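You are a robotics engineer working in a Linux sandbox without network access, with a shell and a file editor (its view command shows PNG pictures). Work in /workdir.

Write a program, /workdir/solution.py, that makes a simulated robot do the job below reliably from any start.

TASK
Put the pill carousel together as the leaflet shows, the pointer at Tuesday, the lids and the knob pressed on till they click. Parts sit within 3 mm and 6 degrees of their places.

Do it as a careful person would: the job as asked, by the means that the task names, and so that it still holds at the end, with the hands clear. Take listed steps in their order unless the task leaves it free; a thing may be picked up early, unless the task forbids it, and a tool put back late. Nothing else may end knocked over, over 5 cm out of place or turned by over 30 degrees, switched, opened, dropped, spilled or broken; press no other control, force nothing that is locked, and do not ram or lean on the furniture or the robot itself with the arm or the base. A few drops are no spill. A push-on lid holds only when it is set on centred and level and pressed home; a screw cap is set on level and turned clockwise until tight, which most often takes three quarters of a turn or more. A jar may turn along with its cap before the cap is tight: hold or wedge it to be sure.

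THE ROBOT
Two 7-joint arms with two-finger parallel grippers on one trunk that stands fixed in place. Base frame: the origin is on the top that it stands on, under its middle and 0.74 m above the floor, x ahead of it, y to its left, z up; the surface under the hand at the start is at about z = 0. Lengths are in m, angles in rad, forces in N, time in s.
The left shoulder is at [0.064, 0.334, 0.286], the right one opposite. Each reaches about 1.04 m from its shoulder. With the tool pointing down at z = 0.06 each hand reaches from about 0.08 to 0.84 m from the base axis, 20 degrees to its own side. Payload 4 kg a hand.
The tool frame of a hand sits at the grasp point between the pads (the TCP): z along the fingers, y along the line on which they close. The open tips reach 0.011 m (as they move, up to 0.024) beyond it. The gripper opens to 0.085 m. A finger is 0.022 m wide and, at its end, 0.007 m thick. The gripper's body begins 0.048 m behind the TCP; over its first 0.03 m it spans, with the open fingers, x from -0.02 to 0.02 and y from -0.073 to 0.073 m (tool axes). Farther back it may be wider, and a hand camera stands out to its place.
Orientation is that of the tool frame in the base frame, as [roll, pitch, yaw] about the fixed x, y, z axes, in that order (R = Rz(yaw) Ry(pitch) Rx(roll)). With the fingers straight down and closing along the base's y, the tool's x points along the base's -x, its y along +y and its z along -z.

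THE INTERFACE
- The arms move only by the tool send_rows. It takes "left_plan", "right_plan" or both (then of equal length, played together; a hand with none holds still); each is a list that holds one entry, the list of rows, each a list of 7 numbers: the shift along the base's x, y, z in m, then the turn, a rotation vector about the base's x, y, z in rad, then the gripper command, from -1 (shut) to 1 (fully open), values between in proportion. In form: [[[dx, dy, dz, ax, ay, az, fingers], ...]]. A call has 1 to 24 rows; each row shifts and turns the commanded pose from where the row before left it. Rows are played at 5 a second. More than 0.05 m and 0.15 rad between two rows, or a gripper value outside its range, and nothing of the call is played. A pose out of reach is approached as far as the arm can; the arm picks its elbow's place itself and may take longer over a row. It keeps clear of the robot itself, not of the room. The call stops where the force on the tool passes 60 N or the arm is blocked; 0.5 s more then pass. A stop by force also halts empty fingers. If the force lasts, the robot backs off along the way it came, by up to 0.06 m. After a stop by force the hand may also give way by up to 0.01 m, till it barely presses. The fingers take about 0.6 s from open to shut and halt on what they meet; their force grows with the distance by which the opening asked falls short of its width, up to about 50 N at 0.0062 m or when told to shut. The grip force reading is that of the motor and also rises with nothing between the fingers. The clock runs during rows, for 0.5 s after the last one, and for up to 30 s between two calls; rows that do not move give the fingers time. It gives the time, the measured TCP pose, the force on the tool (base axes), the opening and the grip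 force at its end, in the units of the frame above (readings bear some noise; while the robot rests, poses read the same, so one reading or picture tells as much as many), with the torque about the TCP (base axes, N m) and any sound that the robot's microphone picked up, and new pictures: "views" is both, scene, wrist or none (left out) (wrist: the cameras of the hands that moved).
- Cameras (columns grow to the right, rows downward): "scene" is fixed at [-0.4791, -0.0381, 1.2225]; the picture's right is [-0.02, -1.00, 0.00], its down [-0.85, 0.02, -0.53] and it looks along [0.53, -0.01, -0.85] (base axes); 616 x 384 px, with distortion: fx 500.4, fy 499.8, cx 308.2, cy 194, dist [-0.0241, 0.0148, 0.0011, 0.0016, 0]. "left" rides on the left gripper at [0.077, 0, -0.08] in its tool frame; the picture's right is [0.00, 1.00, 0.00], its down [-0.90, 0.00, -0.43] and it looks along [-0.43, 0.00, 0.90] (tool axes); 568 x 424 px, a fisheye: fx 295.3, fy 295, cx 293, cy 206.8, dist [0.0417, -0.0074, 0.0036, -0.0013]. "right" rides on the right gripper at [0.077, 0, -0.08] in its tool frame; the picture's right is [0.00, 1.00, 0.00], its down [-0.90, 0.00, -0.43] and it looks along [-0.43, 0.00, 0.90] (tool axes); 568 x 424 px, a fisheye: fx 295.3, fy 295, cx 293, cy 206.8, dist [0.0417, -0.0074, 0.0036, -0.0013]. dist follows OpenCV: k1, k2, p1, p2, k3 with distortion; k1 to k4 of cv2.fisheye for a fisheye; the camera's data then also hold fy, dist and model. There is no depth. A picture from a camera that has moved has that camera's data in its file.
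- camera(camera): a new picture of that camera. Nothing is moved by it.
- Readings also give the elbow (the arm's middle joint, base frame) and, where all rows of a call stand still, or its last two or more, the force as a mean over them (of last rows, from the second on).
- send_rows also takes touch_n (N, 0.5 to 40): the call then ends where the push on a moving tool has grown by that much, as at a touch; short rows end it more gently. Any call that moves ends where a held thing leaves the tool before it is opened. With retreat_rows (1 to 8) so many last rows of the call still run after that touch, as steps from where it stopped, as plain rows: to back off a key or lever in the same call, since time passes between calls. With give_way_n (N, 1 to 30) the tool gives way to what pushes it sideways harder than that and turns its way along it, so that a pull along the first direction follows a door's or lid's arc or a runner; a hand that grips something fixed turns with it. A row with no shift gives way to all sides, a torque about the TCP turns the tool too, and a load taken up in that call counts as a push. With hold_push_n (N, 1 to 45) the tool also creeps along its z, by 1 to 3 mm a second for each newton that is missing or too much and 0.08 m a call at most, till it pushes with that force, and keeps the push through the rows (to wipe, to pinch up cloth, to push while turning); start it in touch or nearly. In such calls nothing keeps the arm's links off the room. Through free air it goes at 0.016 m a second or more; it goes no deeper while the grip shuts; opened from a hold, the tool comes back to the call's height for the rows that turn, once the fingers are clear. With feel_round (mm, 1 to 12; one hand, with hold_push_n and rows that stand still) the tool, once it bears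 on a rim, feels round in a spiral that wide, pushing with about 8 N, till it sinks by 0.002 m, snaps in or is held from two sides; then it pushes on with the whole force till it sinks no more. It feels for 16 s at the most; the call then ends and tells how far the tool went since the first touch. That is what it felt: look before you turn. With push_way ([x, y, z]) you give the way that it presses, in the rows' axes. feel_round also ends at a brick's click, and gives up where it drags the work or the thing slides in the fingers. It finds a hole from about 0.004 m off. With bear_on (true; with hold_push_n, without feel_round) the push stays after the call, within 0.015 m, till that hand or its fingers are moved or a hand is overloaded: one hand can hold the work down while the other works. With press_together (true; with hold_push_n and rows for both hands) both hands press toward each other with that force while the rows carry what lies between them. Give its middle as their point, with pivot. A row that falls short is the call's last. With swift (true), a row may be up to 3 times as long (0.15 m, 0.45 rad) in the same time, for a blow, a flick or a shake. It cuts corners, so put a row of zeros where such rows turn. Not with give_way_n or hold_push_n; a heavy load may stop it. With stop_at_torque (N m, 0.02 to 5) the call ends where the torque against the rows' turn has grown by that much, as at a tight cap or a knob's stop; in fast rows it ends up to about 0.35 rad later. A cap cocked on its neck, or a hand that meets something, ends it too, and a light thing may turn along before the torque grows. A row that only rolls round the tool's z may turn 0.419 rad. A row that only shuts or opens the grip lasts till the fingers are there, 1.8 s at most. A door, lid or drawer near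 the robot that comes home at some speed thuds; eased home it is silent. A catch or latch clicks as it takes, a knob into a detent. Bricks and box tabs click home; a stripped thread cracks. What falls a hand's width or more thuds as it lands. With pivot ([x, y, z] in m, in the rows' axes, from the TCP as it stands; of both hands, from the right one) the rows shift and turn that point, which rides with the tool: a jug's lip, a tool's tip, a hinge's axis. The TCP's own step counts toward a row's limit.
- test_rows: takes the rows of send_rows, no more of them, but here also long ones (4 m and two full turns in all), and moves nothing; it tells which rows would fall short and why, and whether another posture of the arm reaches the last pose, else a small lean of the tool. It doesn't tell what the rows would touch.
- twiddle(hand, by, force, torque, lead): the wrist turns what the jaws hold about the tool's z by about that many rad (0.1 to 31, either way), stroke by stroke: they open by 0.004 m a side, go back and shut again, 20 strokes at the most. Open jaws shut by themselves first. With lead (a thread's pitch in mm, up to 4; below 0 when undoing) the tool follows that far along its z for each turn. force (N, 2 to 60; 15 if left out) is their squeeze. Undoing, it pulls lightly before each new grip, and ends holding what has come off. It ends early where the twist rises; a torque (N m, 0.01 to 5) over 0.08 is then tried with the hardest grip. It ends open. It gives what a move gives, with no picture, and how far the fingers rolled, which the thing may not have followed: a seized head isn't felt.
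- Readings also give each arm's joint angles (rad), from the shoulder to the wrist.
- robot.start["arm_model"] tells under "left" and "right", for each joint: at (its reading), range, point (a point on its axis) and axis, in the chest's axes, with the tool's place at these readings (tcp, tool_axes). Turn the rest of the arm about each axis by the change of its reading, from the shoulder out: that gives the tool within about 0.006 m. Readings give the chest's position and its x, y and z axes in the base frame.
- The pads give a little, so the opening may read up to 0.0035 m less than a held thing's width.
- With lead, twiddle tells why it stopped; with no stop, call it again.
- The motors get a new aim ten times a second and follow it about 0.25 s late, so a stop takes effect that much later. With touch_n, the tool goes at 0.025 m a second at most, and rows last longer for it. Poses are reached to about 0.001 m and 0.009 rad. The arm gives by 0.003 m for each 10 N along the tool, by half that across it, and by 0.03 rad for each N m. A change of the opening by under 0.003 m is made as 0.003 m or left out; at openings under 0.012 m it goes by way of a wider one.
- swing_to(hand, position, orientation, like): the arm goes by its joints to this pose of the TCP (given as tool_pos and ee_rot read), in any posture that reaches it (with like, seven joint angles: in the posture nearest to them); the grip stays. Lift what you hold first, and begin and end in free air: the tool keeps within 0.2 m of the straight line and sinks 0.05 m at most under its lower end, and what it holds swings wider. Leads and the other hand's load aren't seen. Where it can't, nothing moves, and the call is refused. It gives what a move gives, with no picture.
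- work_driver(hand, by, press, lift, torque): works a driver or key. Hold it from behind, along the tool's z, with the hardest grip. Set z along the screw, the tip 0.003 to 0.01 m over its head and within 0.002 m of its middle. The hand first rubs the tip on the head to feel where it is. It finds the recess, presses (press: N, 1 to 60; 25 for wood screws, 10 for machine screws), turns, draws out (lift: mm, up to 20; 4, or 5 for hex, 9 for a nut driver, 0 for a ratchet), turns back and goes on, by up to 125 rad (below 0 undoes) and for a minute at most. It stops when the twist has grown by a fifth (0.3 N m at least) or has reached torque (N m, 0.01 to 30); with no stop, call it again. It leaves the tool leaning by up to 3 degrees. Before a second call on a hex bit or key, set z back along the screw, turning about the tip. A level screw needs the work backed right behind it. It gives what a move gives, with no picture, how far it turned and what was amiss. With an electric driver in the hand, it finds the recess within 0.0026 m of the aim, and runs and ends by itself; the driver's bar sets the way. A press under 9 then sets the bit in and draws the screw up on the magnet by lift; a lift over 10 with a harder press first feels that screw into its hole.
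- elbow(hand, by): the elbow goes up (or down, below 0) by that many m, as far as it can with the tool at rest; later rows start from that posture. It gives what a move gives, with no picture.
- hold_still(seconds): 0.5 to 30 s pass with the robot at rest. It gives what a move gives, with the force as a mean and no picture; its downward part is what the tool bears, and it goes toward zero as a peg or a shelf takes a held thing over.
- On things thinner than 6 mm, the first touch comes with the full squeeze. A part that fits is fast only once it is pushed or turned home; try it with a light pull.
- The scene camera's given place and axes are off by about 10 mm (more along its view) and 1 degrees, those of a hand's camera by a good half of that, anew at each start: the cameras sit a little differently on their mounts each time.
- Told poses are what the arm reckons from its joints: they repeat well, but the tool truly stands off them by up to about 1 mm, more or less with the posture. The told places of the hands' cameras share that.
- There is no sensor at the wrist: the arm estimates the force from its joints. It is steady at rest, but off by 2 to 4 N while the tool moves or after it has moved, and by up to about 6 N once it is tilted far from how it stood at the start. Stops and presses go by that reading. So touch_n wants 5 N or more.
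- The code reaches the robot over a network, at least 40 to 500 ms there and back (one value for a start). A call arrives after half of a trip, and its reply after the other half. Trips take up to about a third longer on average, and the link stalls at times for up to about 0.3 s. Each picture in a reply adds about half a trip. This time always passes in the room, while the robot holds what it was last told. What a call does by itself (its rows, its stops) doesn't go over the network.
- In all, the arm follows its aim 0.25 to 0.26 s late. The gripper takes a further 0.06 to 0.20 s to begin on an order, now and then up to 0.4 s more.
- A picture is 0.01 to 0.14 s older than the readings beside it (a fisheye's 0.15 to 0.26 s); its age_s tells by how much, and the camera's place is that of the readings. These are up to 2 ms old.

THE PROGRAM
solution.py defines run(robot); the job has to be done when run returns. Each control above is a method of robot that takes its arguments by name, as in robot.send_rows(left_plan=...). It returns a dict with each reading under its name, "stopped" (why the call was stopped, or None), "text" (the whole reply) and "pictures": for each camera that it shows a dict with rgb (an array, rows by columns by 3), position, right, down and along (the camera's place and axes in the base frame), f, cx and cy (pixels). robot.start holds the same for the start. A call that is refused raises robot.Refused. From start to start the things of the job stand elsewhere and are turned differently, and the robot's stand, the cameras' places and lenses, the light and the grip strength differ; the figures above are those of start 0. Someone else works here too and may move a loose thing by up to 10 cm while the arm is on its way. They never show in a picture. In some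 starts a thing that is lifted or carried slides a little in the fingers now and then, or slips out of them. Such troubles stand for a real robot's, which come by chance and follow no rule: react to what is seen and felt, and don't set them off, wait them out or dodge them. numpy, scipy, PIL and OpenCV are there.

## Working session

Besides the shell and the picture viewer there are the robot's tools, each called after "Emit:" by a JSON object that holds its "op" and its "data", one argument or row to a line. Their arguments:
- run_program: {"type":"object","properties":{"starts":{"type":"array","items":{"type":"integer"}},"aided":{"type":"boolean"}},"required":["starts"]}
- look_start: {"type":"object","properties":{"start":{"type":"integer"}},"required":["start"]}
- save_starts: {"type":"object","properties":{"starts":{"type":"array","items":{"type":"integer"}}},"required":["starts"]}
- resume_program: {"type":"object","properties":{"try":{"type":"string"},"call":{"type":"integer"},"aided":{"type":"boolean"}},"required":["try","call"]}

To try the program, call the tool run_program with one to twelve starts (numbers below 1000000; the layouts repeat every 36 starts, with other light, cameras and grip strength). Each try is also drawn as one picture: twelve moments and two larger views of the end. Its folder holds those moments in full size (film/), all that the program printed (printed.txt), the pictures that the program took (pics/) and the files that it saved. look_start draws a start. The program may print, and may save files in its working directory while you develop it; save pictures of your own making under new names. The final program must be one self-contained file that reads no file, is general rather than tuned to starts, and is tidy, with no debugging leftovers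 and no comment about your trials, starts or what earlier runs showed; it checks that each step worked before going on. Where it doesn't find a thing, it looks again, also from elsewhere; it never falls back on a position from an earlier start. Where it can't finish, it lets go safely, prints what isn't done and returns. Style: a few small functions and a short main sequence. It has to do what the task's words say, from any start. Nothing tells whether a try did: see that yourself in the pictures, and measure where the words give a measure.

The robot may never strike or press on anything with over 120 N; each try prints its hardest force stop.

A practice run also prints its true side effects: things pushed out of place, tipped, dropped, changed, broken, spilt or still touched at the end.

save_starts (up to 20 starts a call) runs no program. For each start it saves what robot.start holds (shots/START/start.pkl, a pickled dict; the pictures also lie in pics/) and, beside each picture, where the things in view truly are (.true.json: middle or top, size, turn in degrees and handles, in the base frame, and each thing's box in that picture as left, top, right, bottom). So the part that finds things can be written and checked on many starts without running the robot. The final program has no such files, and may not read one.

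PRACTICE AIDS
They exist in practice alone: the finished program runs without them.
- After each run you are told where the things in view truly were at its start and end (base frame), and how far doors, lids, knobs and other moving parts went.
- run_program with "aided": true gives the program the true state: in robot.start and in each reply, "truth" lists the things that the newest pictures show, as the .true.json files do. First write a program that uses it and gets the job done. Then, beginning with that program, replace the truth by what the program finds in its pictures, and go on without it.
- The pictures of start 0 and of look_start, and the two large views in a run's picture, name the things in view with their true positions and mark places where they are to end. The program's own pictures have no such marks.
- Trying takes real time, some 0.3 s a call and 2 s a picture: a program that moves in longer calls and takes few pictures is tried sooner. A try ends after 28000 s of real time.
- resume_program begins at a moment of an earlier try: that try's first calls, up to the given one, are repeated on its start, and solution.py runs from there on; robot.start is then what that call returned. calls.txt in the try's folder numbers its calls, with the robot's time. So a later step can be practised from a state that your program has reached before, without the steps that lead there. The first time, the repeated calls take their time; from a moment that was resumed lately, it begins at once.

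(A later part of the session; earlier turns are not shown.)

```bash
cd /workdir && cat src/p1.py src/p2.py
```

```text
"""Puts the pill carousel together: column, pots, lids, pointer and knob.

The hand cameras find the parts by colour and measure them by fitting their known
outlines. Each part is measured again in the fingers, in one picture with its seat,
and then set in by feel. Lengths are in m, angles in rad, all in the base frame.
"""
import contextlib
import copy
import itertools
import re
from collections import namedtuple

import cv2
import numpy as np
from scipy.optimize import least_squares
from scipy.spatial.transform import Rotation

# ------------------------------------------------------------------ the kit

DAYS = ("yellow", "green", "blue", "purple", "pink", "red", "orange")  # clockwise from Tuesday
LEAFLET_ORDER = ("green", "yellow", "orange", "red", "pink", "purple", "blue")
HUES = {"red": (4, 7, 0.3), "orange": (21, 10, 0.32), "yellow": (47, 16, 0.32), "green": (120, 22, 0.3),
        "blue": (220, 22, 0.24), "purple": (273, 26, 0.16), "pink": (337, 20, 0.24)}  # middle, half width, least saturation
SHADES = {"red": 1.12, "orange": 1.28, "yellow": 1.35, "green": 0.82, "blue": 1.01, "purple": 0.82, "pink": 1.25,
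          "grey": 0.68, "black": 0.35, "white": 1.4}  # brightness of a level face against the table's
DISC_RADIUS, DISC_TOP, RING_CIRCLE, RING_TOP, AXLE_TOP = 0.110, 0.016, 0.0664, 0.028, 0.081
LEAFLET_HALF, LEAFLET_BACK, LEAFLET_TOP = 0.213, 0.148, 0.267
TABLE_HALF = np.array([0.423, 0.63, 0.0])
WALL_BEHIND, WALL_RIGHT = 0.42, 0.70  # from the table's middle
UP = np.array([0.0, 0.0, 1.0])

Prism = namedtuple("Prism", "points normals low high colour edges behind", defaults=[()])  # behind: what may hide it
Kind = namedtuple("Kind", "radius height seat mouth grip")
KINDS = {  # seat: height of its foot when home; mouth: where it meets its seat; grip: height of the finger tips
    "column": Kind(0.012, 0.046, DISC_TOP, AXLE_TOP, 0.022),
    "pot": Kind(0.018, 0.042, DISC_TOP, RING_TOP, 0.020),
    "lid": Kind(0.0214, 0.012, 0.050, 0.058, 0.002),
    "pointer": Kind(0.015, 0.009, 0.062, AXLE_TOP, 0.0018),
    "knob": Kind(0.0158, 0.026, 0.071, AXLE_TOP, 0.008),
}
CLICKING = ("lid", "knob")
ARROW = [(0.0122, -0.0088), (0.0284, -0.006), (0.0284, -0.012), (0.0476, 0.0),
         (0.0284, 0.012), (0.0284, 0.006), (0.0122, 0.0088)]


def heading(angle):
    return np.stack([np.cos(angle), np.sin(angle), np.zeros_like(angle)], -1)


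def bearing_of(vector):
    return np.arctan2(vector[..., 1], vector[..., 0])


def unit(vector):
    return vector / (np.linalg.norm(vector, axis=-1, keepdims=True) + 1e-12)


def wrap(angle):
    return (angle + np.pi) % (2 * np.pi) - np.pi


def spin(yaw, tilt=0.0):
    """Rotation by tilt about the y axis, then by yaw about the vertical."""
    return Rotation.from_euler("yz", np.stack(np.broadcast_arrays(tilt, yaw), -1)).as_matrix()


def circle(radius, low, high, colour, edges="top side foot", centre=(0, 0), count=48):
    """An upright cylinder, or with a negative radius a hole, and the edges of it that are looked for."""
    out = heading((np.arange(count) + 0.5) * 2 * np.pi / count)[:, :2]
    return Prism(centre + radius * out, out, low, high, colour, edges)


def face(radius, z, edges="top"):
    """The rim of a flat face that is brighter than what lies beside it."""
    return circle(radius, z, z, "bright", edges, count=24)


def polygon(corners, low, high, colour):
    points, normals = [], []
    for a, b in zip(np.array(corners), np.array(corners[1:])):
        length = np.linalg.norm(b - a)
        along = np.arange(0.0015, length - 0.001, 0.0015) / length
        points += [a + t * (b - a) for t in along]
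        normals += [np.array([b[1] - a[1], a[0] - b[0]]) / length] * len(along)
    return Prism(np.array(points), np.array(normals), low, high, colour, "top foot")


def ring_offset(colour, yaw=0.0):
    """From the base's middle to a ring, when Tuesday lies in the direction yaw."""
    return RING_CIRCLE * heading(yaw - DAYS.index(colour) * 2 * np.pi / 7)


def shape_of(kind, colour, state="standing"):
    """What shows well of a standing, held or fallen part, as upright prisms with the origin under its middle."""
    radius, height = KINDS[kind][:2]
    body = circle(radius, 0, height, colour)
    if kind == "pointer":
        return [body._replace(points=body.points[4:-4], normals=body.normals[4:-4]), polygon(ARROW, 0, height, colour)]
    if kind == "knob" and state == "fallen":
        pieces = [circle(0.016, 0.014, height, colour), circle(0.011, 0, 0.014, colour, "side foot"), face(0.016, height),
                  face(0.016, 0.014, "foot"), face(0.011, 0, "foot"), face(-0.0053, 0, "foot")]
        return [piece._replace(behind=[(0, 0, 0.015, 0.015, 0.025), (0, 0, 0.01, 0.001, 0.015)]) for piece in pieces]
    if kind == "knob":
        rims = [circle(0.015, 0.012, height, colour, "top"), circle(0.0109, 0, 0.012, colour, "foot")]
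        return [body._replace(low=height, edges="top")] if state == "standing" else rims
    if kind == "column":
        body = body._replace(colour="dim") if state == "fallen" else body
        return [body, face(-0.0054, height), face(-0.0054, 0, "foot")]
    if kind == "lid" or state == "fallen":
        return [body]
    return [body._replace(edges="top side"), circle(-0.0157, 0, height, "bright", "top")]


def base_shape(fitted=()):
    """The disc with its rings, and the lids that are on."""
    shape = [circle(DISC_RADIUS, 0, DISC_TOP, "white", "top foot", count=120)]
    for day in DAYS:
        centre, filled, lid = ring_offset(day)[:2], ("pot", day) in fitted, KINDS["lid"]
        shape.append(circle(0.0221, DISC_TOP, RING_TOP, day, "foot" if filled else "top foot", centre, 36))
        if not filled:
            shape.append(circle(-0.0191, DISC_TOP, RING_TOP, day, "top foot", centre, 36))
        if ("lid", day) in fitted:
            shape.append(circle(lid.radius, lid.seat, lid.seat + lid.height, day, "top", centre, 36))
    return shape


def corners_of(shape):
    return np.vstack([np.c_[p.points, np.full(len(p.points), z)] for p in shape for z in (p.low, p.high)])


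def middle_of(kind, colour):
    corners = corners_of(shape_of(kind, colour, "fallen"))
    return (corners.min(0) + corners.max(0)) / 2


def cylinder_round(points):
    """The upright cylinder (x, y, radius, low, high) that encloses these points."""
    (x, y), radius = cv2.minEnclosingCircle(np.float32(1000 * points[:, :2]))
    return x / 1000, y / 1000, radius / 1000, points[:, 2].min(), points[:, 2].max()


def tip_reach(opening):
    """How far the finger tips reach beyond the TCP."""
    return np.sqrt(0.055 ** 2 - (opening / 2 - 0.007) ** 2) - 0.031


# ------------------------------------------------------------------ seeing

TABLE_RGB = np.float32([0.88, 1.0, 0.85])


def ramp(value, zero, one):
    return np.clip((value - zero) / (one - zero), 0, 1)


def likeness(rgb, colour, around):
    """From 0 to 1: how much balanced pixels look like the named colour, where it is this bright around them."""
    flat = np.ascontiguousarray(rgb, np.float32).reshape(-1, 1, 3)
    hue, saturation, value = np.moveaxis(cv2.cvtColor(flat, cv2.COLOR_RGB2HSV).reshape(rgb.shape), -1, 0)
    if colour in HUES:
        middle, half, least = HUES[colour]
        vivid = ramp(saturation, least - 0.07, least + 0.07) * ramp(saturation * value, 0.02, 0.06)
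        return ramp(abs((hue - middle + 180) % 360 - 180), half + 3, half - 3) * vivid
    if colour == "bright":
        return ramp(value / (value.max(-1, keepdims=True) + 0.01), 0.45, 0.8)
    if colour == "dim":
        cool = ramp((rgb[..., 2] - (rgb[..., 0] + rgb[..., 1]) / 2) / (value + 0.02), -0.05, 0)
        return ramp(value / (around + 0.01) - 0.3 * cool, 0.75, 0.6) * ramp(saturation, 0.3, 0.22) * (0.6 + 0.4 * cool)
    green = (rgb[..., 1] - (rgb[..., 0] + rgb[..., 2]) / 2) / (value + 0.02)
    if colour in ("table", "other"):
        return abs(ramp(green, 0.06, 0.10) * ramp(saturation, 0.36, 0.28) * ramp(value, 0.3, 0.4) - (colour == "other"))
    neutral = ramp(green, 0.10, 0.06) * ramp(saturation, 0.3, 0.2)
    if colour == "black":  # glare turns it grey
        return np.maximum(ramp(value, 0.65, 0.45) * ramp(saturation * value, 0.13, 0.08), neutral * ramp(value, 1.2, 0.8) / 2)
    return neutral * (ramp(value, 1.2, 0.9) * ramp(value, 0.1, 0.2) if colour == "grey" else ramp(value, 0.5, 0.8))


class View:
    """A picture with its camera. Its colours are balanced on the table's."""

    def __init__(self, picture, tint=None, mount=np.zeros(6)):
        self.picture = picture
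        self.remount(mount)
        raw = picture["rgb"].astype(np.float32)
        self.size = np.array(raw.shape[1::-1])
        self.tint, level = self.table_colour(cv2.blur(raw, (5, 5))[2::4, 2::4].reshape(-1, 3) + 0.5, tint)
        self.rgb = raw / np.float32(self.tint * level) * TABLE_RGB
        self.smooth = cv2.GaussianBlur(self.rgb, (0, 0), 1.0)
        self.around = cv2.morphologyEx(self.smooth.max(2), cv2.MORPH_CLOSE, np.ones((51, 51), np.uint8))
        self.gripper = np.zeros(raw.shape[:2], np.uint8)
        self.masks = {}
        _, regions, stats, _ = cv2.connectedComponentsWithStats(cv2.erode(self.mask("table"), None, iterations=3))
        wide = np.r_[False, stats[1:, cv2.CC_STAT_AREA] > 8000]
        self.table = cv2.dilate(np.uint8(wide[regions]), None, iterations=4) & self.mask("table") > 0
        self.masks = {}

    def remount(self, mount):
        """Corrects the camera's told place by a shift and a turn in its own axes."""
        u, _, v = np.linalg.svd([self.picture[k] for k in ("right", "down", "along")])
        self.eye = self.picture["position"] + mount[:3] @ u @ v
        self.axes = Rotation.from_rotvec(mount[3:]).as_matrix() @ u @ v
        return self

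    def table_colour(self, samples, tint):
        ratios = samples / samples[:, 1:2]
        if tint is None:
            grid = np.stack(np.meshgrid(*(np.arange(2, n, 4) for n in self.size)), -1).reshape(-1, 2)
            x, y, _ = self.on_plane(grid, 0.0).T
            near = ratios[(x > 0.1) & (x < 0.55) & (abs(y) < 0.5) & (samples[:, 1] > 60)]
            greenness = -near.sum(1)
            tint = np.median(near[greenness > np.median(greenness)], 0)
        for _ in range(3):
            alike = (abs(ratios / tint - 1).max(1) < 0.04) & (samples[:, 1] > 50)
            if alike.sum() < 200:
                return tint, 120.0
            tint = np.median(ratios[alike], 0)
        return tint, np.median(samples[alike, 1])

    def pixels(self, points):
        p, local = self.picture, (points - self.eye) @ self.axes.T
        off_axis = np.hypot(local[..., 0], local[..., 1]) + 1e-12
        if p["model"] == "fisheye":
            r, terms = np.arctan2(off_axis, local[..., 2]), p["dist"]
        else:
            r, terms = off_axis / np.maximum(local[..., 2], 1e-3), p["dist"][:2]
        r = np.minimum(r, 1.5)
        scale = r * np.polyval([*terms[::-1], 1], r * r) / off_axis
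        return local[..., :2] * scale[..., None] * (p["f"], p["fy"]) + (p["cx"], p["cy"])

    def on_plane(self, pixels, height):
        p = self.picture
        lens = np.array([[p["f"], 0, p["cx"]], [0, p["fy"], p["cy"]], [0, 0, 1]])
        undo = cv2.fisheye.undistortPoints if p["model"] == "fisheye" else cv2.undistortPoints
        flat = undo(np.array(pixels, float).reshape(-1, 1, 2), lens, np.array(p["dist"], float))[:, 0]
        rays = np.c_[flat, np.ones(len(flat))] @ self.axes
        return self.eye + rays * ((height - self.eye[2]) / np.minimum(rays[:, 2], -1e-3))[:, None]

    def mask(self, colour):
        if colour not in self.masks:
            self.masks[colour] = np.uint8((likeness(self.smooth, colour, self.around) > 0.5) & (self.gripper == 0))
        return self.masks[colour]

    def read(self, image, pixels, outside=0):
        """The image's values at these pixels."""
        at = np.round(pixels).astype(int)
        inside = ((at >= 0) & (at < self.size)).all(-1)
        return np.where(inside, image[at[..., 1] * inside, at[..., 0] * inside], outside)

    def shows(self, colour, points):
        return self.read(self.mask(colour), self.pixels(points))

    def covered_by(self, corners):
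        """A mask of the pixels that a convex body covers."""
        hull = cv2.convexHull(np.round(self.pixels(corners)).astype(np.int32))
        return cv2.fillConvexPoly(np.zeros_like(self.gripper), hull, 1)

    def hide_gripper(self, tcp, axes, opening):
        tip, pad = tip_reach(opening), opening / 2
        boxes = [(0.012, (pad - 0.0005, pad + 0.0085), (tip - 0.04, tip + 0.001)),
                 (0.009, (pad + 0.005, pad + 0.018), (tip - 0.04, tip - 0.006)),
                 (0.02, (pad - 0.002, pad + 0.035), (-0.06, tip - 0.037)), (0.04, (0, 0.075), (-0.08, -0.055))]
        for side in (-1, 1):
            for x, ys, zs in boxes:
                box = np.array([(a, side * b, c) for a in (-x, x) for b in ys for c in zs])
                self.gripper |= self.covered_by(tcp + box @ axes.T)


def outline(prism, eye):
    """Points of a prism's silhouette, with the way it runs and the way out of it."""
    flat, normals = (np.c_[a, np.zeros(len(a))] for a in prism[:2])
    facing = ((eye - flat) * normals).sum(1) > 0
    rows = []
    for edge, z, way in (("top", prism.high, 1), ("foot", prism.low, -1)):
        toward, solid = way * unit(eye - z * UP)[2], prism.high > prism.low
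        rim = (facing != (toward > 0) if solid else np.full(len(flat), toward > 0.3)) & (edge in prism.edges)
        rows.append(np.hstack([flat + z * UP, np.cross(UP, normals), normals + solid * way * UP])[rim])
    for i in np.flatnonzero((facing[1:] != facing[:-1]) & ("side" in prism.edges)):
        for z in np.arange(prism.low + 0.002, prism.high - 0.001, 0.002):
            rows.append(np.r_[(flat[i] + flat[i + 1]) / 2 + z * UP, UP, normals[i]][None])
    return np.hsplit(np.vstack(rows), 3)


def hidden(points, eye, solids):
    """Which points lie behind one of the upright cylinders (x, y, radius, low, high)."""
    solids = np.reshape(solids, (-1, 5))
    ray = (points[:, None] + unit(eye - points)[:, None] * np.arange(0, 0.12, 0.003)[:, None])[:, :, None]
    across = np.hypot(ray[..., 0] - solids[:, 0], ray[..., 1] - solids[:, 1])
    return ((across < solids[:, 2]) & (ray[..., 2] > solids[:, 3]) & (ray[..., 2] < solids[:, 4])).any((1, 2))


def find_edges(view, prism, axes, origin, reach, solids):
    """Seeks a prism's outline within reach pixels: its points, the pixels found, their normals, which count."""
    eye = (view.eye - origin) @ axes
    local, run, out = outline(prism, eye)
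    points = local @ axes.T + origin
    at = view.pixels(points)
    run, out = (view.pixels(points + 1e-4 * way @ axes.T) - at for way in (run, out))
    normal = unit(run[:, ::-1] * (1, -1))
    normal *= np.sign((normal * out).sum(1, keepdims=True))
    seen = ~hidden(points, view.eye, solids) & ~hidden(local, eye, prism.behind)
    for step in (-3, 3):
        seen &= view.read(view.gripper, at + step * normal, 1) == 0
    local, at, normal = local[seen], at[seen], normal[seen]
    if not seen.any():
        return local, at, normal, np.zeros(0, bool)
    steps = np.arange(-reach - 2.5, reach + 2.6, 0.5)
    probe = (at[:, None] + steps[:, None] * normal[:, None]).astype(np.float32)
    profile = cv2.blur(cv2.remap(view.rgb, probe, None, cv2.INTER_LINEAR, borderMode=cv2.BORDER_REPLICATE), (3, 1))
    like = likeness(profile, prism.colour, view.read(view.around, at)[:, None])
    contrast = np.linalg.norm(profile[:, 7:-3] - profile[:, 3:-7], axis=2)
    spill = 0.95 if prism.colour in HUES else 0.6
    score = np.minimum(contrast, 0.25) * like[:, :-10] * (1 - spill * like[:, 10:])
    best = (score * (1 - 0.4 * (steps[5:-5] / reach) ** 2)).argmax(1)
    weight = contrast ** 3 * (abs(np.arange(contrast.shape[1]) - best[:, None]) <= 3) + 1e-12
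    shift = (weight * steps[5:-5]).sum(1) / weight.sum(1)
    return local, at + shift[:, None] * normal, normal, score.max(1) > 0.04


def fit(model, start, spread, solids=(), reaches=(20, 10, 5, 2.5)):
    """Fits outlines to pictures. model(x) lists (view, shape, axes, origin); spread is the doubt in start.

    Returns x and the share of the visible outline that then lies on an edge."""
    x = start = np.array(start, float)
    for reach in reaches:
        marks = [[np.concatenate(column) for column in
                  zip(*(find_edges(view, prism, axes, origin, reach, solids) for prism in shape))]
                 for view, shape, axes, origin in model(x)]
        total = sum(len(mark[0]) for mark in marks)
        if sum(mark[3].sum() for mark in marks) < 12:
            return start, 0.0

        def misses(offset):
            rows = [((view.pixels(local @ axes.T + origin) - at) * normal).sum(1)[good]
                    for (view, _, axes, origin), (local, at, normal, good) in zip(model(start + offset * spread), marks)]
            return np.concatenate(rows + [0.4 * offset] * 4)

        result = least_squares(misses, (x - start) / spread, loss="cauchy", f_scale=reach / 4, max_nfev=15)
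        x = start + result.x * spread
    return x, (abs(result.fun[:-4 * len(x)]) < 1).sum() / total


def find_border(views, corners, inside, outside, best, counts):
    """Place and turn (x, y, yaw) of a flat thing, by the colours on both sides of its border. It is sought round best."""
    border = np.hstack(np.linspace(corners[:-1], corners[1:], 18)[1:-1].transpose(1, 2, 0)).T
    sides = np.diff(corners, axis=0)
    out = np.repeat(unit(np.cross(sides, np.cross(sides[0], sides[1]))), 16, axis=0)
    for step, counts in ((0.02, counts), (0.007, (4, 4, 4)), (0.003, (3, 3, 3))):
        grid = np.stack(np.meshgrid(*(np.arange(-n, n + 1) for n in counts)), -1).reshape(-1, 3)
        poses = best + grid * step * np.array([1, 1, 0.9 / corners[:, 1].max()])
        turns = spin(poses[:, 2]).transpose(0, 2, 1)
        inner, outer = ((border + way * 1.2 * step * out) @ turns + (poses * (1, 1, 0))[:, None] for way in (-1, 1))
        votes = sum((view.shows(inside, inner) & view.shows(outside, outer)).sum(1) for view in views)
        best = poses[votes >= 0.97 * votes.max()].mean(0)
    return best


def find_room(views):
    """Places and turns of the leaflet and of the table."""
    lower_part = np.array([(up * LEAFLET_BACK, side * LEAFLET_HALF, up * LEAFLET_TOP)
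                           for up, side in ((0.7, 1), (0, 1), (0, -1), (0.7, -1))])
    leaflet = find_border(views, lower_part, "white", "table", np.array([0.5, 0.0, 0.0]), (10, 18, 13))
    top = TABLE_HALF * np.array([(1, 1, 0), (-1, 1, 0), (-1, -1, 0), (1, -1, 0), (1, 1, 0)])
    return leaflet, find_border(views, top, "table", "other", leaflet - 0.18 * heading(leaflet[2]), (3, 6, 9))
```

```bash
cd /workdir && cat src/p3.py
```

```text
# ------------------------------------------------------------------ what is where

SHOULDERS = {"left": np.array([0.06, 0.33, 0.286]), "right": np.array([0.06, -0.33, 0.286])}
ARM_FEET = [(*at[:2], radius, low, high) for at in SHOULDERS.values()  # as cylinders (x, y, radius, low, high)
            for radius, low, high in ((0.05, 0, 0.24), (0.075, 0.24, 0.34))]
CAMERA_MAST = ([(0, 0, 0.052, 0, 0.05), (0, 0, 0.04, 0, 0.09)]
               + [(x, 0, 0.034, 0.08, 0.125) for x in (-0.09, -0.06, -0.03, 0, 0.02, 0.045)]
               + [(-0.012 - 0.107 * z, 0, 0.028, z, z + 0.2) for z in (0.12, 0.32, 0.52)])
YAWS = np.radians(np.arange(0, 360, 15))
TUMBLES = [Rotation.from_euler("xz", [(tilt, yaw) for yaw in range(first, first + span, 15)], True).as_matrix()
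           for tilt, first, span in [(tilt, 0, 360) for tilt in (0, 30, 60, 120, 150, 180)] + [(90, yaw, 60) for yaw in range(0, 360, 60)]]


Grip = namedtuple("Grip", "point yaws width")


def centroid(contour):
    m = cv2.moments(contour)
    return np.array([m["m10"], m["m01"]]) / (m["m00"] + 1e-9)


def patches(view):
    """The patches that stand out from the table: the parts that each could be, and its convex outline."""
    def cleaned(mask):
        return cv2.morphologyEx(mask.astype(np.uint8), cv2.MORPH_OPEN, np.ones((3, 3), np.uint8))

    white = cleaned(view.mask("white") & (view.smooth.min(2) > 0.85))
    free = cleaned(view.mask("table") + view.gripper == 0) > white
    labels = np.max([cleaned(view.mask(day)) * (i + 1) for i, day in enumerate(DAYS)], 0)
    for _ in range(10):
        labels = np.where(free & (labels == 0), cv2.dilate(labels, None), labels)
    groups = [(labels == i + 1, [("pot", day), ("lid", day)]) for i, day in enumerate(DAYS)]
    groups += [(white, [("knob", "white")]), (free & (labels == 0), [("column", "grey"), ("pointer", "black")])]
    taken = np.zeros_like(view.gripper)
    for mask, parts in groups:
        for contour in cv2.findContours(np.uint8(mask > taken), cv2.RETR_EXTERNAL, cv2.CHAIN_APPROX_SIMPLE)[0]:
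            if 80 < cv2.contourArea(contour) < 20000:
                hull = cv2.convexHull(contour)
                if len(parts) == 2 and cv2.contourArea(contour) > 0.5 * cv2.contourArea(hull):
                    cv2.fillConvexPoly(taken, hull, 1)
                yield parts, hull.astype(np.float32)


def shade_of(view, patch):
    """How bright a patch is against the table round it; None unless it lies on the table in full view."""
    filled = cv2.fillConvexPoly(np.zeros_like(view.gripper), patch.astype(np.int32), 1)
    around = cv2.dilate(filled, None, iterations=6) > cv2.dilate(filled, None, iterations=2)
    table, inside = around & view.table, cv2.erode(filled, None, iterations=2) > 0
    cut_off = (patch < 2).any() or (patch > view.size - 3).any() or view.gripper[around].mean() > 0.1
    if cut_off or table.sum() < 0.45 * around.sum() or not inside.any():
        return None
    return np.median(view.smooth[inside].max(1)) / np.median(view.smooth[table].max(1))


def explain(view, patch, shade, kind, colour):
    """How well this part, standing on the table, explains a patch; and its place and axes."""
    cloud, height = corners_of(shape_of(kind, colour)), KINDS[kind].height / 2
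    middle = view.on_plane(centroid(patch), height)[0]
    guesses = [(0.0, cloud)]
    if kind == "pointer":
        guesses = [(yaw, cloud @ spin(yaw).T) for yaw in np.arange(0, 2 * np.pi, 0.2)]
    if kind == "column":  # its side takes on the table's colour
        guesses.append((0.0, cloud[cloud[:, 2] > 0]))
    answers = []
    for yaw, points in guesses:
        place = middle * (1, 1, 0)
        for _ in range(4):
            model = cv2.convexHull(view.pixels(points + place).astype(np.float32))
            place = place + middle - view.on_plane(centroid(model), height)[0]
        shared = cv2.intersectConvexConvex(model, patch)[0]
        answers.append((shared / (cv2.contourArea(model) + cv2.contourArea(patch) - shared), place, yaw))
    overlap, place, yaw = max(answers, key=lambda answer: answer[0])
    odd = np.log(shade / SHADES[colour] / (0.56 if kind == "pot" else 1)) / (0.15 if kind in ("lid", "knob") else 0.3)
    return overlap - 0.05 * (max(odd, -1.2) if kind == "pot" else odd) ** 2, place, spin(yaw), (kind, colour)


def settle(part, views, masks, solids, spot, turns):
    """Fits a part to pictures, from the likeliest of each group of turns about a spot: the matches, centres and axes."""
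    def under(centre, axes):
        return np.concatenate([mask[view.covered_by(centre + corners @ axes.T) > 0] for view, mask in zip(views, masks)])

    def model(x, axes):
        axes = Rotation.from_rotvec(x[3:]).as_matrix() @ axes
        return [(view, shape, axes, x[:3] - axes @ middle) for view in views]

    shape, middle, answers = shape_of(*part, "fallen"), middle_of(*part), []
    corners, off_centre = corners_of(shape) - middle, (0, 0.5, 1) if part[0] == "pointer" else (0,)
    for group in turns:
        starts = [(spot + share * middle[0] * axes[:, 0], axes) for axes in group for share in off_centre]
        centre, start = max(starts, key=lambda start: np.sum(under(*start) - 0.5))
        x, share = fit(lambda x: model(x, start), [*centre, 0, 0, 0], np.repeat([0.006, 0.3], 3), solids, (14, 7, 4, 2.5))
        axes = model(x, start)[0][2]
        in_sight = np.mean([view.read(view.gripper, view.pixels(x[:3]), 1) == 0 for view in views]) > 0.6
        answers.append((share * np.sqrt(under(x[:3], axes).mean()) if in_sight else 0, x[:3], axes))
    return answers


def top_votes(views, kind, middle, axes, solids):
    """Above zero if the end that the z axis points to is the top: a pot's dark hollow, or the lettered face."""
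    votes, radius, ring = 0.0, KINDS[kind].radius, heading(np.arange(48) * np.pi / 24) @ axes.T
    lettered = np.vstack([r * ring for r in np.arange(0.003, 0.0125, 0.0015)])
    if kind == "pointer":
        lettered = np.mgrid[0.001:0.018:0.0005, -0.003:0.003:0.0005, 0:1].reshape(3, -1).T @ axes.T
    for view, side in itertools.product(views, (1, -1)):
        end = middle + side * axes[:, 2] * KINDS[kind].height / 2
        facing, face = side * axes[:, 2] @ unit(view.eye - end), end + lettered
        covered = hidden(face, view.eye, solids) | (view.read(view.gripper, view.pixels(face), 1) > 0)
        if facing > 0.3 and covered.mean() < 0.3:
            light = np.log(view.rgb.sum(2) + 0.05)
            rim, within = (np.median(view.read(light, view.pixels(end + (radius - r) * ring))) for r in (0.0012, 0.005))
            detail = cv2.GaussianBlur(light, (0, 0), 0.9) - cv2.GaussianBlur(light, (0, 0), 2.5)
            letters = view.read(detail, view.pixels(face[~covered])).std()
            mark = {"pot": ramp(rim - within, 0.05, 0.45), "lid": ramp(letters - (rim - within) / 4, 0.0, 0.07),
                    "pointer": ramp(letters, 0.02, 0.08)}[kind]
            log("mark", side, facing, mark, letters)
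            votes += side * facing * (mark - 0.5)
    return votes


class Thing:
    """A loose part: the place of its foot, its axes, and whether it stands on the table as it should."""

    def __init__(self, *sight):
        self.votes, self.sights, self.top_known = {}, {}, bool(sight)
        if sight:
            self.note(100, *sight)

    def note(self, weight, place, axes, part):
        self.votes[part] = self.votes.get(part, 0) + weight
        if part not in self.sights or weight > 0.6 * self.sights[part][0]:
            self.sights[part] = weight, place, axes
        self.part = self.kind, self.colour = max(self.votes, key=self.votes.get)
        _, self.place, self.axes = self.sights[self.part]
        self.upright = self.axes[2, 2] > 0.999
        self.fallen = not self.upright or self.place[2] > 0.004
        self.corners = self.place + corners_of(shape_of(*self.part, "fallen")) @ self.axes.T
        self.solid = cylinder_round(self.corners)

    def measure(self, view, solids):
        """Refines its place from its outline; tells whether that was found."""
        def model(x):
            return [(view, shape, spin(x[2]) @ self.axes, self.place + x * (1, 1, 0))]

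        shape = shape_of(*self.part, "standing" if self.upright else "fallen")
        turn = 0.2 if self.kind == "pointer" or abs(self.axes[2, 2]) < 0.85 else 1e-6
        widest, enough = ((6,), 0.3) if self.fallen else ((20, 8, 4), 0.45)
        fits = [fit(model, np.zeros(3), np.array([0.008, 0.008, turn]), solids, np.geomspace(w, 2.5, 4)) for w in widest]
        x, share = max(fits, key=lambda answer: answer[1])
        log("measure", self.place, x, share, tr(*self.part))
        if share > enough:
            self.note(max(10, self.sights[self.part][0]), model(x)[0][3], model(x)[0][2], self.part)
        return share > enough

    def upside_down(self, view):
        """Whether a part that was only taken to stand shows its underside."""
        marked = self.kind in ("pot", "lid", "pointer") and not self.top_known
        return marked and top_votes([view], self.kind, self.place + self.axes @ middle_of(*self.part), self.axes, []) < 0

    def lies_like(self, other):
        return np.linalg.norm(self.place - other.place) < 0.005 and self.axes[:, 2] @ other.axes[:, 2] > 0.97

    def gone(self, view):
        spots = self.place + 0.009 * heading(np.arange(8) * np.pi / 4) + KINDS[self.kind].height * UP
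        return not self.fallen and np.linalg.norm(self.place - view.eye) < 0.55 and view.shows("table", spots).all()

    def span(self, yaw, height):
        """The middle and the width of what lies between the pads of a hand with this yaw that pinches at this height."""
        across = self.corners[self.corners[:, 2] > min(height, self.solid[4]) - 0.009] @ heading(yaw + np.pi / 2)
        return (across.min() + across.max()) / 2, np.ptp(across)

    def grips(self):
        """The points on which the pads may close, best first, each with the hand's yaws and the width there."""
        (nose, _, up), kind = self.axes.T, KINDS[self.kind]
        middle, grips = np.array([*self.solid[:2], np.mean(self.solid[3:])]), []
        if self.upright:
            along = bearing_of(nose) + np.radians([0, 20, -20, 180, 160, 200])
            return [Grip(self.place + (kind.grip + 0.008) * UP, along if self.kind == "pointer" else YAWS, 2 * kind.radius)]
        if abs(up[2]) > 0.85 and self.kind == "pointer":
            return [Grip(self.place + up * kind.height / 2, bearing_of(nose) + np.array([0, np.pi]), 2 * kind.radius)]
        if abs(up[2]) > 0.85:
            return [Grip(middle + higher * UP, YAWS, 2 * self.solid[2]) for higher in (0, 0.004)]
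        sides = bearing_of(up) + np.radians([0, 90] if abs(up[2]) < (0.6 if self.kind == "lid" else 0.25) else [0])
        for yaw, higher, aside in itertools.product(sides, (0, 0.2, 0.55), (0, 0.007, -0.007)):
            point, closing = middle + higher * (middle[2] - self.solid[3]) * UP + aside * heading(yaw), heading(yaw + np.pi / 2)
            centre, width = self.span(yaw, point[2])
            grips.append(Grip(point + (centre - point @ closing) * closing, yaw + np.array([0, np.pi]), width))
        return grips


class World:
    """The leaflet, the table, the base (x, y, direction of Tuesday), the loose parts and those already fitted."""

    def __init__(self):
        self.leaflet, self.table, self.base, self.loose, self.fitted = None, None, None, [], []

    def seat_of(self, kind, colour):
        offset = ring_offset(colour, self.base[2]) if colour in DAYS else 0
        return np.array([*self.base[:2], KINDS[kind].seat]) + offset

    def over_base(self, points):
        return np.linalg.norm(points[..., :2] - self.base[:2], axis=-1) < DISC_RADIUS + 0.02

    def carousel_solids(self):
        if self.base is None:
            return []
        solids = [(*self.base[:2], 0.005, 0, AXLE_TOP)]
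        for kind, colour in self.fitted:
            x, y, z = self.seat_of(kind, colour)
            solids.append((x, y, KINDS[kind].radius, z, z + KINDS[kind].height))
        return solids

    def solids(self, but=()):
        solids = ARM_FEET + CAMERA_MAST + self.carousel_solids() + [thing.solid for thing in self.loose if thing not in but]
        if self.base is not None:
            solids += [(*self.base[:2], DISC_RADIUS, 0, DISC_TOP)]
            solids += [(*self.seat_of("pot", day)[:2], 0.0221, 0, RING_TOP) for day in DAYS]
        return np.array(solids)

    def room_gap(self, points):
        """Distance to the leaflet on its stand, or to the walls."""
        x, y, z = np.moveaxis((points - self.leaflet * (1, 1, 0)) @ spin(self.leaflet[2]), -1, 0)
        front = (z * LEAFLET_BACK - x * LEAFLET_TOP) / np.hypot(LEAFLET_BACK, LEAFLET_TOP)
        stand = np.maximum(np.maximum(front, z - LEAFLET_TOP), abs(y) - LEAFLET_HALF)
        x, y, _ = np.moveaxis((points - self.table * (1, 1, 0)) @ spin(self.table[2]), -1, 0)
        return np.minimum(stand - 0.006, np.minimum(WALL_BEHIND - x, WALL_RIGHT + y))

    def gap(self, centres, radii=0.0, but=()):
        """Room between sets of spheres and all that is known."""
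        x, y, radius, low, high = self.solids(but).T
        across = np.hypot(centres[..., 0, None] - x, centres[..., 1, None] - y) - radius
        along = np.maximum(low - centres[..., 2, None], centres[..., 2, None] - high)
        apart = np.hypot(np.maximum(across, 0), np.maximum(along, 0)) + np.minimum(np.maximum(across, along), 0)
        return (np.minimum(apart.min(-1), self.room_gap(centres)) - radii).min(-1)

    def find(self, part):
        things = [thing for thing in self.loose if thing.part == part]
        return max(things, key=lambda thing: thing.votes[part], default=None)

    def forget(self, part):
        self.loose = [thing for thing in self.loose if thing.part != part]

    def add(self, thing):
        self.loose = [t for t in self.loose if t.colour != thing.colour or np.linalg.norm(t.place - thing.place) > 0.02] + [thing]
        return thing

    def seated(self, part):
        return Thing(self.seat_of(*part), spin(self.base[2]), part)

    def is_home(self, thing):
        off = thing.place - self.seat_of(*thing.part)
        return thing.upright and np.hypot(*off[:2]) < 0.004 and abs(off[2]) < 0.005

    def sights(self, view):
        """The patches that lie on the table in full view: what each could be, its outline, place and shade."""
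        for parts, patch in patches(view):
            spot = view.on_plane(centroid(patch), 0.01)[0]
            on_leaflet = self.room_gap(np.linspace(spot, view.eye, 50)[:40]).min() < -0.004
            shade = np.linalg.norm(spot - view.eye) < 0.6 and not on_leaflet and shade_of(view, patch)
            if shade:
                yield parts, patch, spot, shade

    def note_parts(self, view):
        """Notes the parts that stand in a picture, and forgets those whose places show bare table."""
        standing, seen = [thing for thing in self.loose if not thing.fallen], []
        for parts, patch, spot, shade in self.sights(view):
            match, place, axes, part = max((explain(view, patch, shade, *part) for part in parts), key=lambda a: a[0])
            if match > 0.55 and self.gap(place[None] + 0.008 * UP, but=standing) > 0:
                same = [t for t in standing + seen if np.linalg.norm(t.place - place) < (0.045 if t.part == part else 0.022)]
                seen.append(same[0] if same else Thing())
                seen[-1].note((match - 0.5) / np.linalg.norm(spot - view.eye) ** 2, place, axes, part)
        self.loose = list(dict.fromkeys(seen + [thing for thing in self.loose if not thing.gone(view)]))

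    def strays(self, part, view):
        """The places of patches that could be this part and are neither another that is known nor an arm's foot."""
        mask, spots = self.unexplained(view, part[1]), []
        for parts, patch, spot, _ in self.sights(view):
            inside = cv2.fillConvexPoly(np.zeros_like(view.gripper), np.int32(patch), 1) > 0
            on_arm = hidden(np.linspace(spot, view.eye, 5), view.eye, ARM_FEET).any()
            if part in parts and np.mean(mask[inside] == 1) > 0.3 and not on_arm:
                spots.append(spot)
        return spots

    def unexplained(self, view, colour):
        """A mask of this colour, at half strength where the parts that are known account for it."""
        things = [thing for thing in self.loose if thing is self.find(thing.part)] + [*map(self.seated, self.fitted)]
        known = view.covered_by(corners_of(base_shape()[:1]) + (*self.base[:2], 0)) * np.uint8(colour == "white")
        for thing in sorted(things, key=lambda thing: -np.linalg.norm(thing.corners.mean(0) - view.eye)):
            known[view.covered_by(thing.corners) > 0] = thing.colour == colour
        mask = cv2.medianBlur(view.mask("dim"), 7) if colour == "grey" else view.mask(colour)
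        mask = cv2.morphologyEx(mask, cv2.MORPH_CLOSE, None, iterations=3)
        known |= cv2.morphologyEx(mask, cv2.MORPH_OPEN, None, iterations=32)
        return np.float32(np.where(cv2.dilate(known | view.gripper, None, iterations=3), 0.5 * (mask | view.gripper), mask))

    def at_rest(self, part, centre, axes):
        """From 0 to 1: how likely it is that a part lies so, on something and not in it."""
        corners = Thing(centre - axes @ middle_of(*part), axes, part).corners
        lowest, squarely = corners[:, 2].min(), abs(np.sin(2 * np.arccos(np.clip(axes[2, 2], -1, 1)))) < 0.3
        room = min(lowest, self.gap(corners)) if self.over_base(centre) else lowest
        at_seat = np.linalg.norm(centre - axes @ middle_of(*part) - self.seat_of(*part)) < 0.01
        clear = at_seat or self.gap(centre[None]) > 0.001
        return clear * ramp(room, 0.016, 0.005) * ramp(lowest, -0.012, -0.002) * (1 if squarely else 0.9)

    def find_fallen(self, part, views, spot):
        """Seeks a part that may lie any way up round a spot, in pictures from several sides: the match and the thing."""
        masks = [self.unexplained(view, part[1]) for view in views]
        solids = [solid for solid in self.solids() if solid[4] > RING_TOP]
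        grid = np.mgrid[-0.15:0.15:0.005, -0.15:0.15:0.005, 0.005:0.085:0.005].reshape(3, -1).T + (*spot[:2], 0)
        grid = grid[(self.gap(grid[:, None]) > 0) & (self.over_base(grid) | (grid[:, 2] < 0.027))]
        blobs = [cv2.GaussianBlur(mask, (0, 0), 9) - 0.7 * cv2.GaussianBlur(mask, (0, 0), 30) for mask in masks]
        votes = sum(view.read(blob, view.pixels(grid)) for view, blob in zip(views, blobs))
        found = settle(part, views, masks, solids, self.seat_of(*part) + middle_of(*part), [[np.eye(3)]])
        for _ in range(4 if len(grid) else 0):
            place = grid[votes.argmax()]
            votes[np.linalg.norm(grid - place, axis=1) < 0.03] = -1
            found += settle(part, views, masks, solids, place, TUMBLES)
        found = [(match * self.at_rest(part, centre, axes), centre, axes) for match, centre, axes in found]
        log("fallen", [(round(float(f[0]), 2), round(np.degrees(np.arccos(f[2][2, 2])))) for f in sorted(found, key=lambda f: -f[0])[:4]], tr(*part))
        match, centre, axes = max(found, key=lambda answer: answer[0])
        if part[0] != "knob" and (axes[2, 2] if part[0] == "column" else top_votes(views, part[0], centre, axes, solids)) < 0:
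            axes = axes * (1, -1, -1)
        if abs(axes[2, 2]) > 0.975:
            axes = spin(bearing_of(axes[:, 0])) * (1, np.sign(axes[2, 2]), np.sign(axes[2, 2]))
        place = centre - axes @ middle_of(*part)
        levels = np.array([0, DISC_TOP, RING_TOP, KINDS[part[0]].seat, 0.058, 0.062])
        if axes[2, 2] > 0.999 and abs(levels - place[2]).min() < 0.005:
            place[2] = levels[abs(levels - place[2]).argmin()]
        log("located", match, centre, axes[:, 2])
        return match, Thing(place, axes, part)

    def pointer_turn(self, view):
        """How far from Tuesday a picture shows the fitted pointer to be turned; None if it does not show."""
        shape, seat = shape_of("pointer", "black"), self.seat_of("pointer", "black")
        fits = [fit(lambda x: [(view, shape, spin(self.base[2] + x[2]), seat + x * (1, 1, 0))], [0, 0, turn],
                    np.array([0.001, 0.001, 0.15]), self.carousel_solids(), (8, 4, 2.5)) for turn in YAWS]
        x, share = max(fits, key=lambda answer: answer[1])
        log("pointer", x, share, sorted(round(float(f[1]), 2) for f in fits)[-5:], tr("pointer", "black"), tr("base", "carousel"))
        return wrap(x[2]) if share > 0.55 else None

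    def guess_base(self, view):
        """The rough place and turn of the base, from its white rim and its coloured rings; or None."""
        grid = np.stack(np.meshgrid(np.arange(0.08, 0.56, 0.008), np.arange(-0.3, 0.36, 0.008), DISC_TOP), -1)
        grid, out = grid.reshape(-1, 1, 3), heading(np.arange(24) * np.pi / 12)
        votes = (view.shows("white", grid + 0.102 * out) & view.shows("table", grid + 0.122 * out)).sum(1)
        middle, yaws = grid[votes == votes.max()].mean((0, 1)), np.radians(np.arange(0, 360, 3))
        walls = np.vstack([radius * out + 0.01 * UP for radius in (0.018, 0.021)])
        hits = sum(view.shows(day, middle + ring_offset(day, yaws)[:, None] + walls).mean(1) for day in DAYS)
        return np.array([*middle[:2], yaws[hits.argmax()]]) if votes.max() >= 10 and hits.max() > 0.7 else None

    def note_base(self, view, held=()):
        """Measures the base where it was, or else where it seems to be now; tells whether it was found."""
        shape, known = base_shape(self.fitted), self.base
        for afresh in (False, True):
            self.base = self.guess_base(view) if afresh else known
            if self.base is not None:
                x, share = fit(lambda x: [(view, shape, spin(x[3]), x[:3])], np.insert(self.base, 2, 0),
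                               np.array([0.005, 0.005, 0.002, 0.05]), [*self.carousel_solids(), *held],
                               (16, 8, 4, 2.5) if afresh else (8, 4, 2.5))
                log("base", x, share)
                if share > 0.45:
                    self.base = x[[0, 1, 3]]
                    return True
        self.base = known
        return False
```

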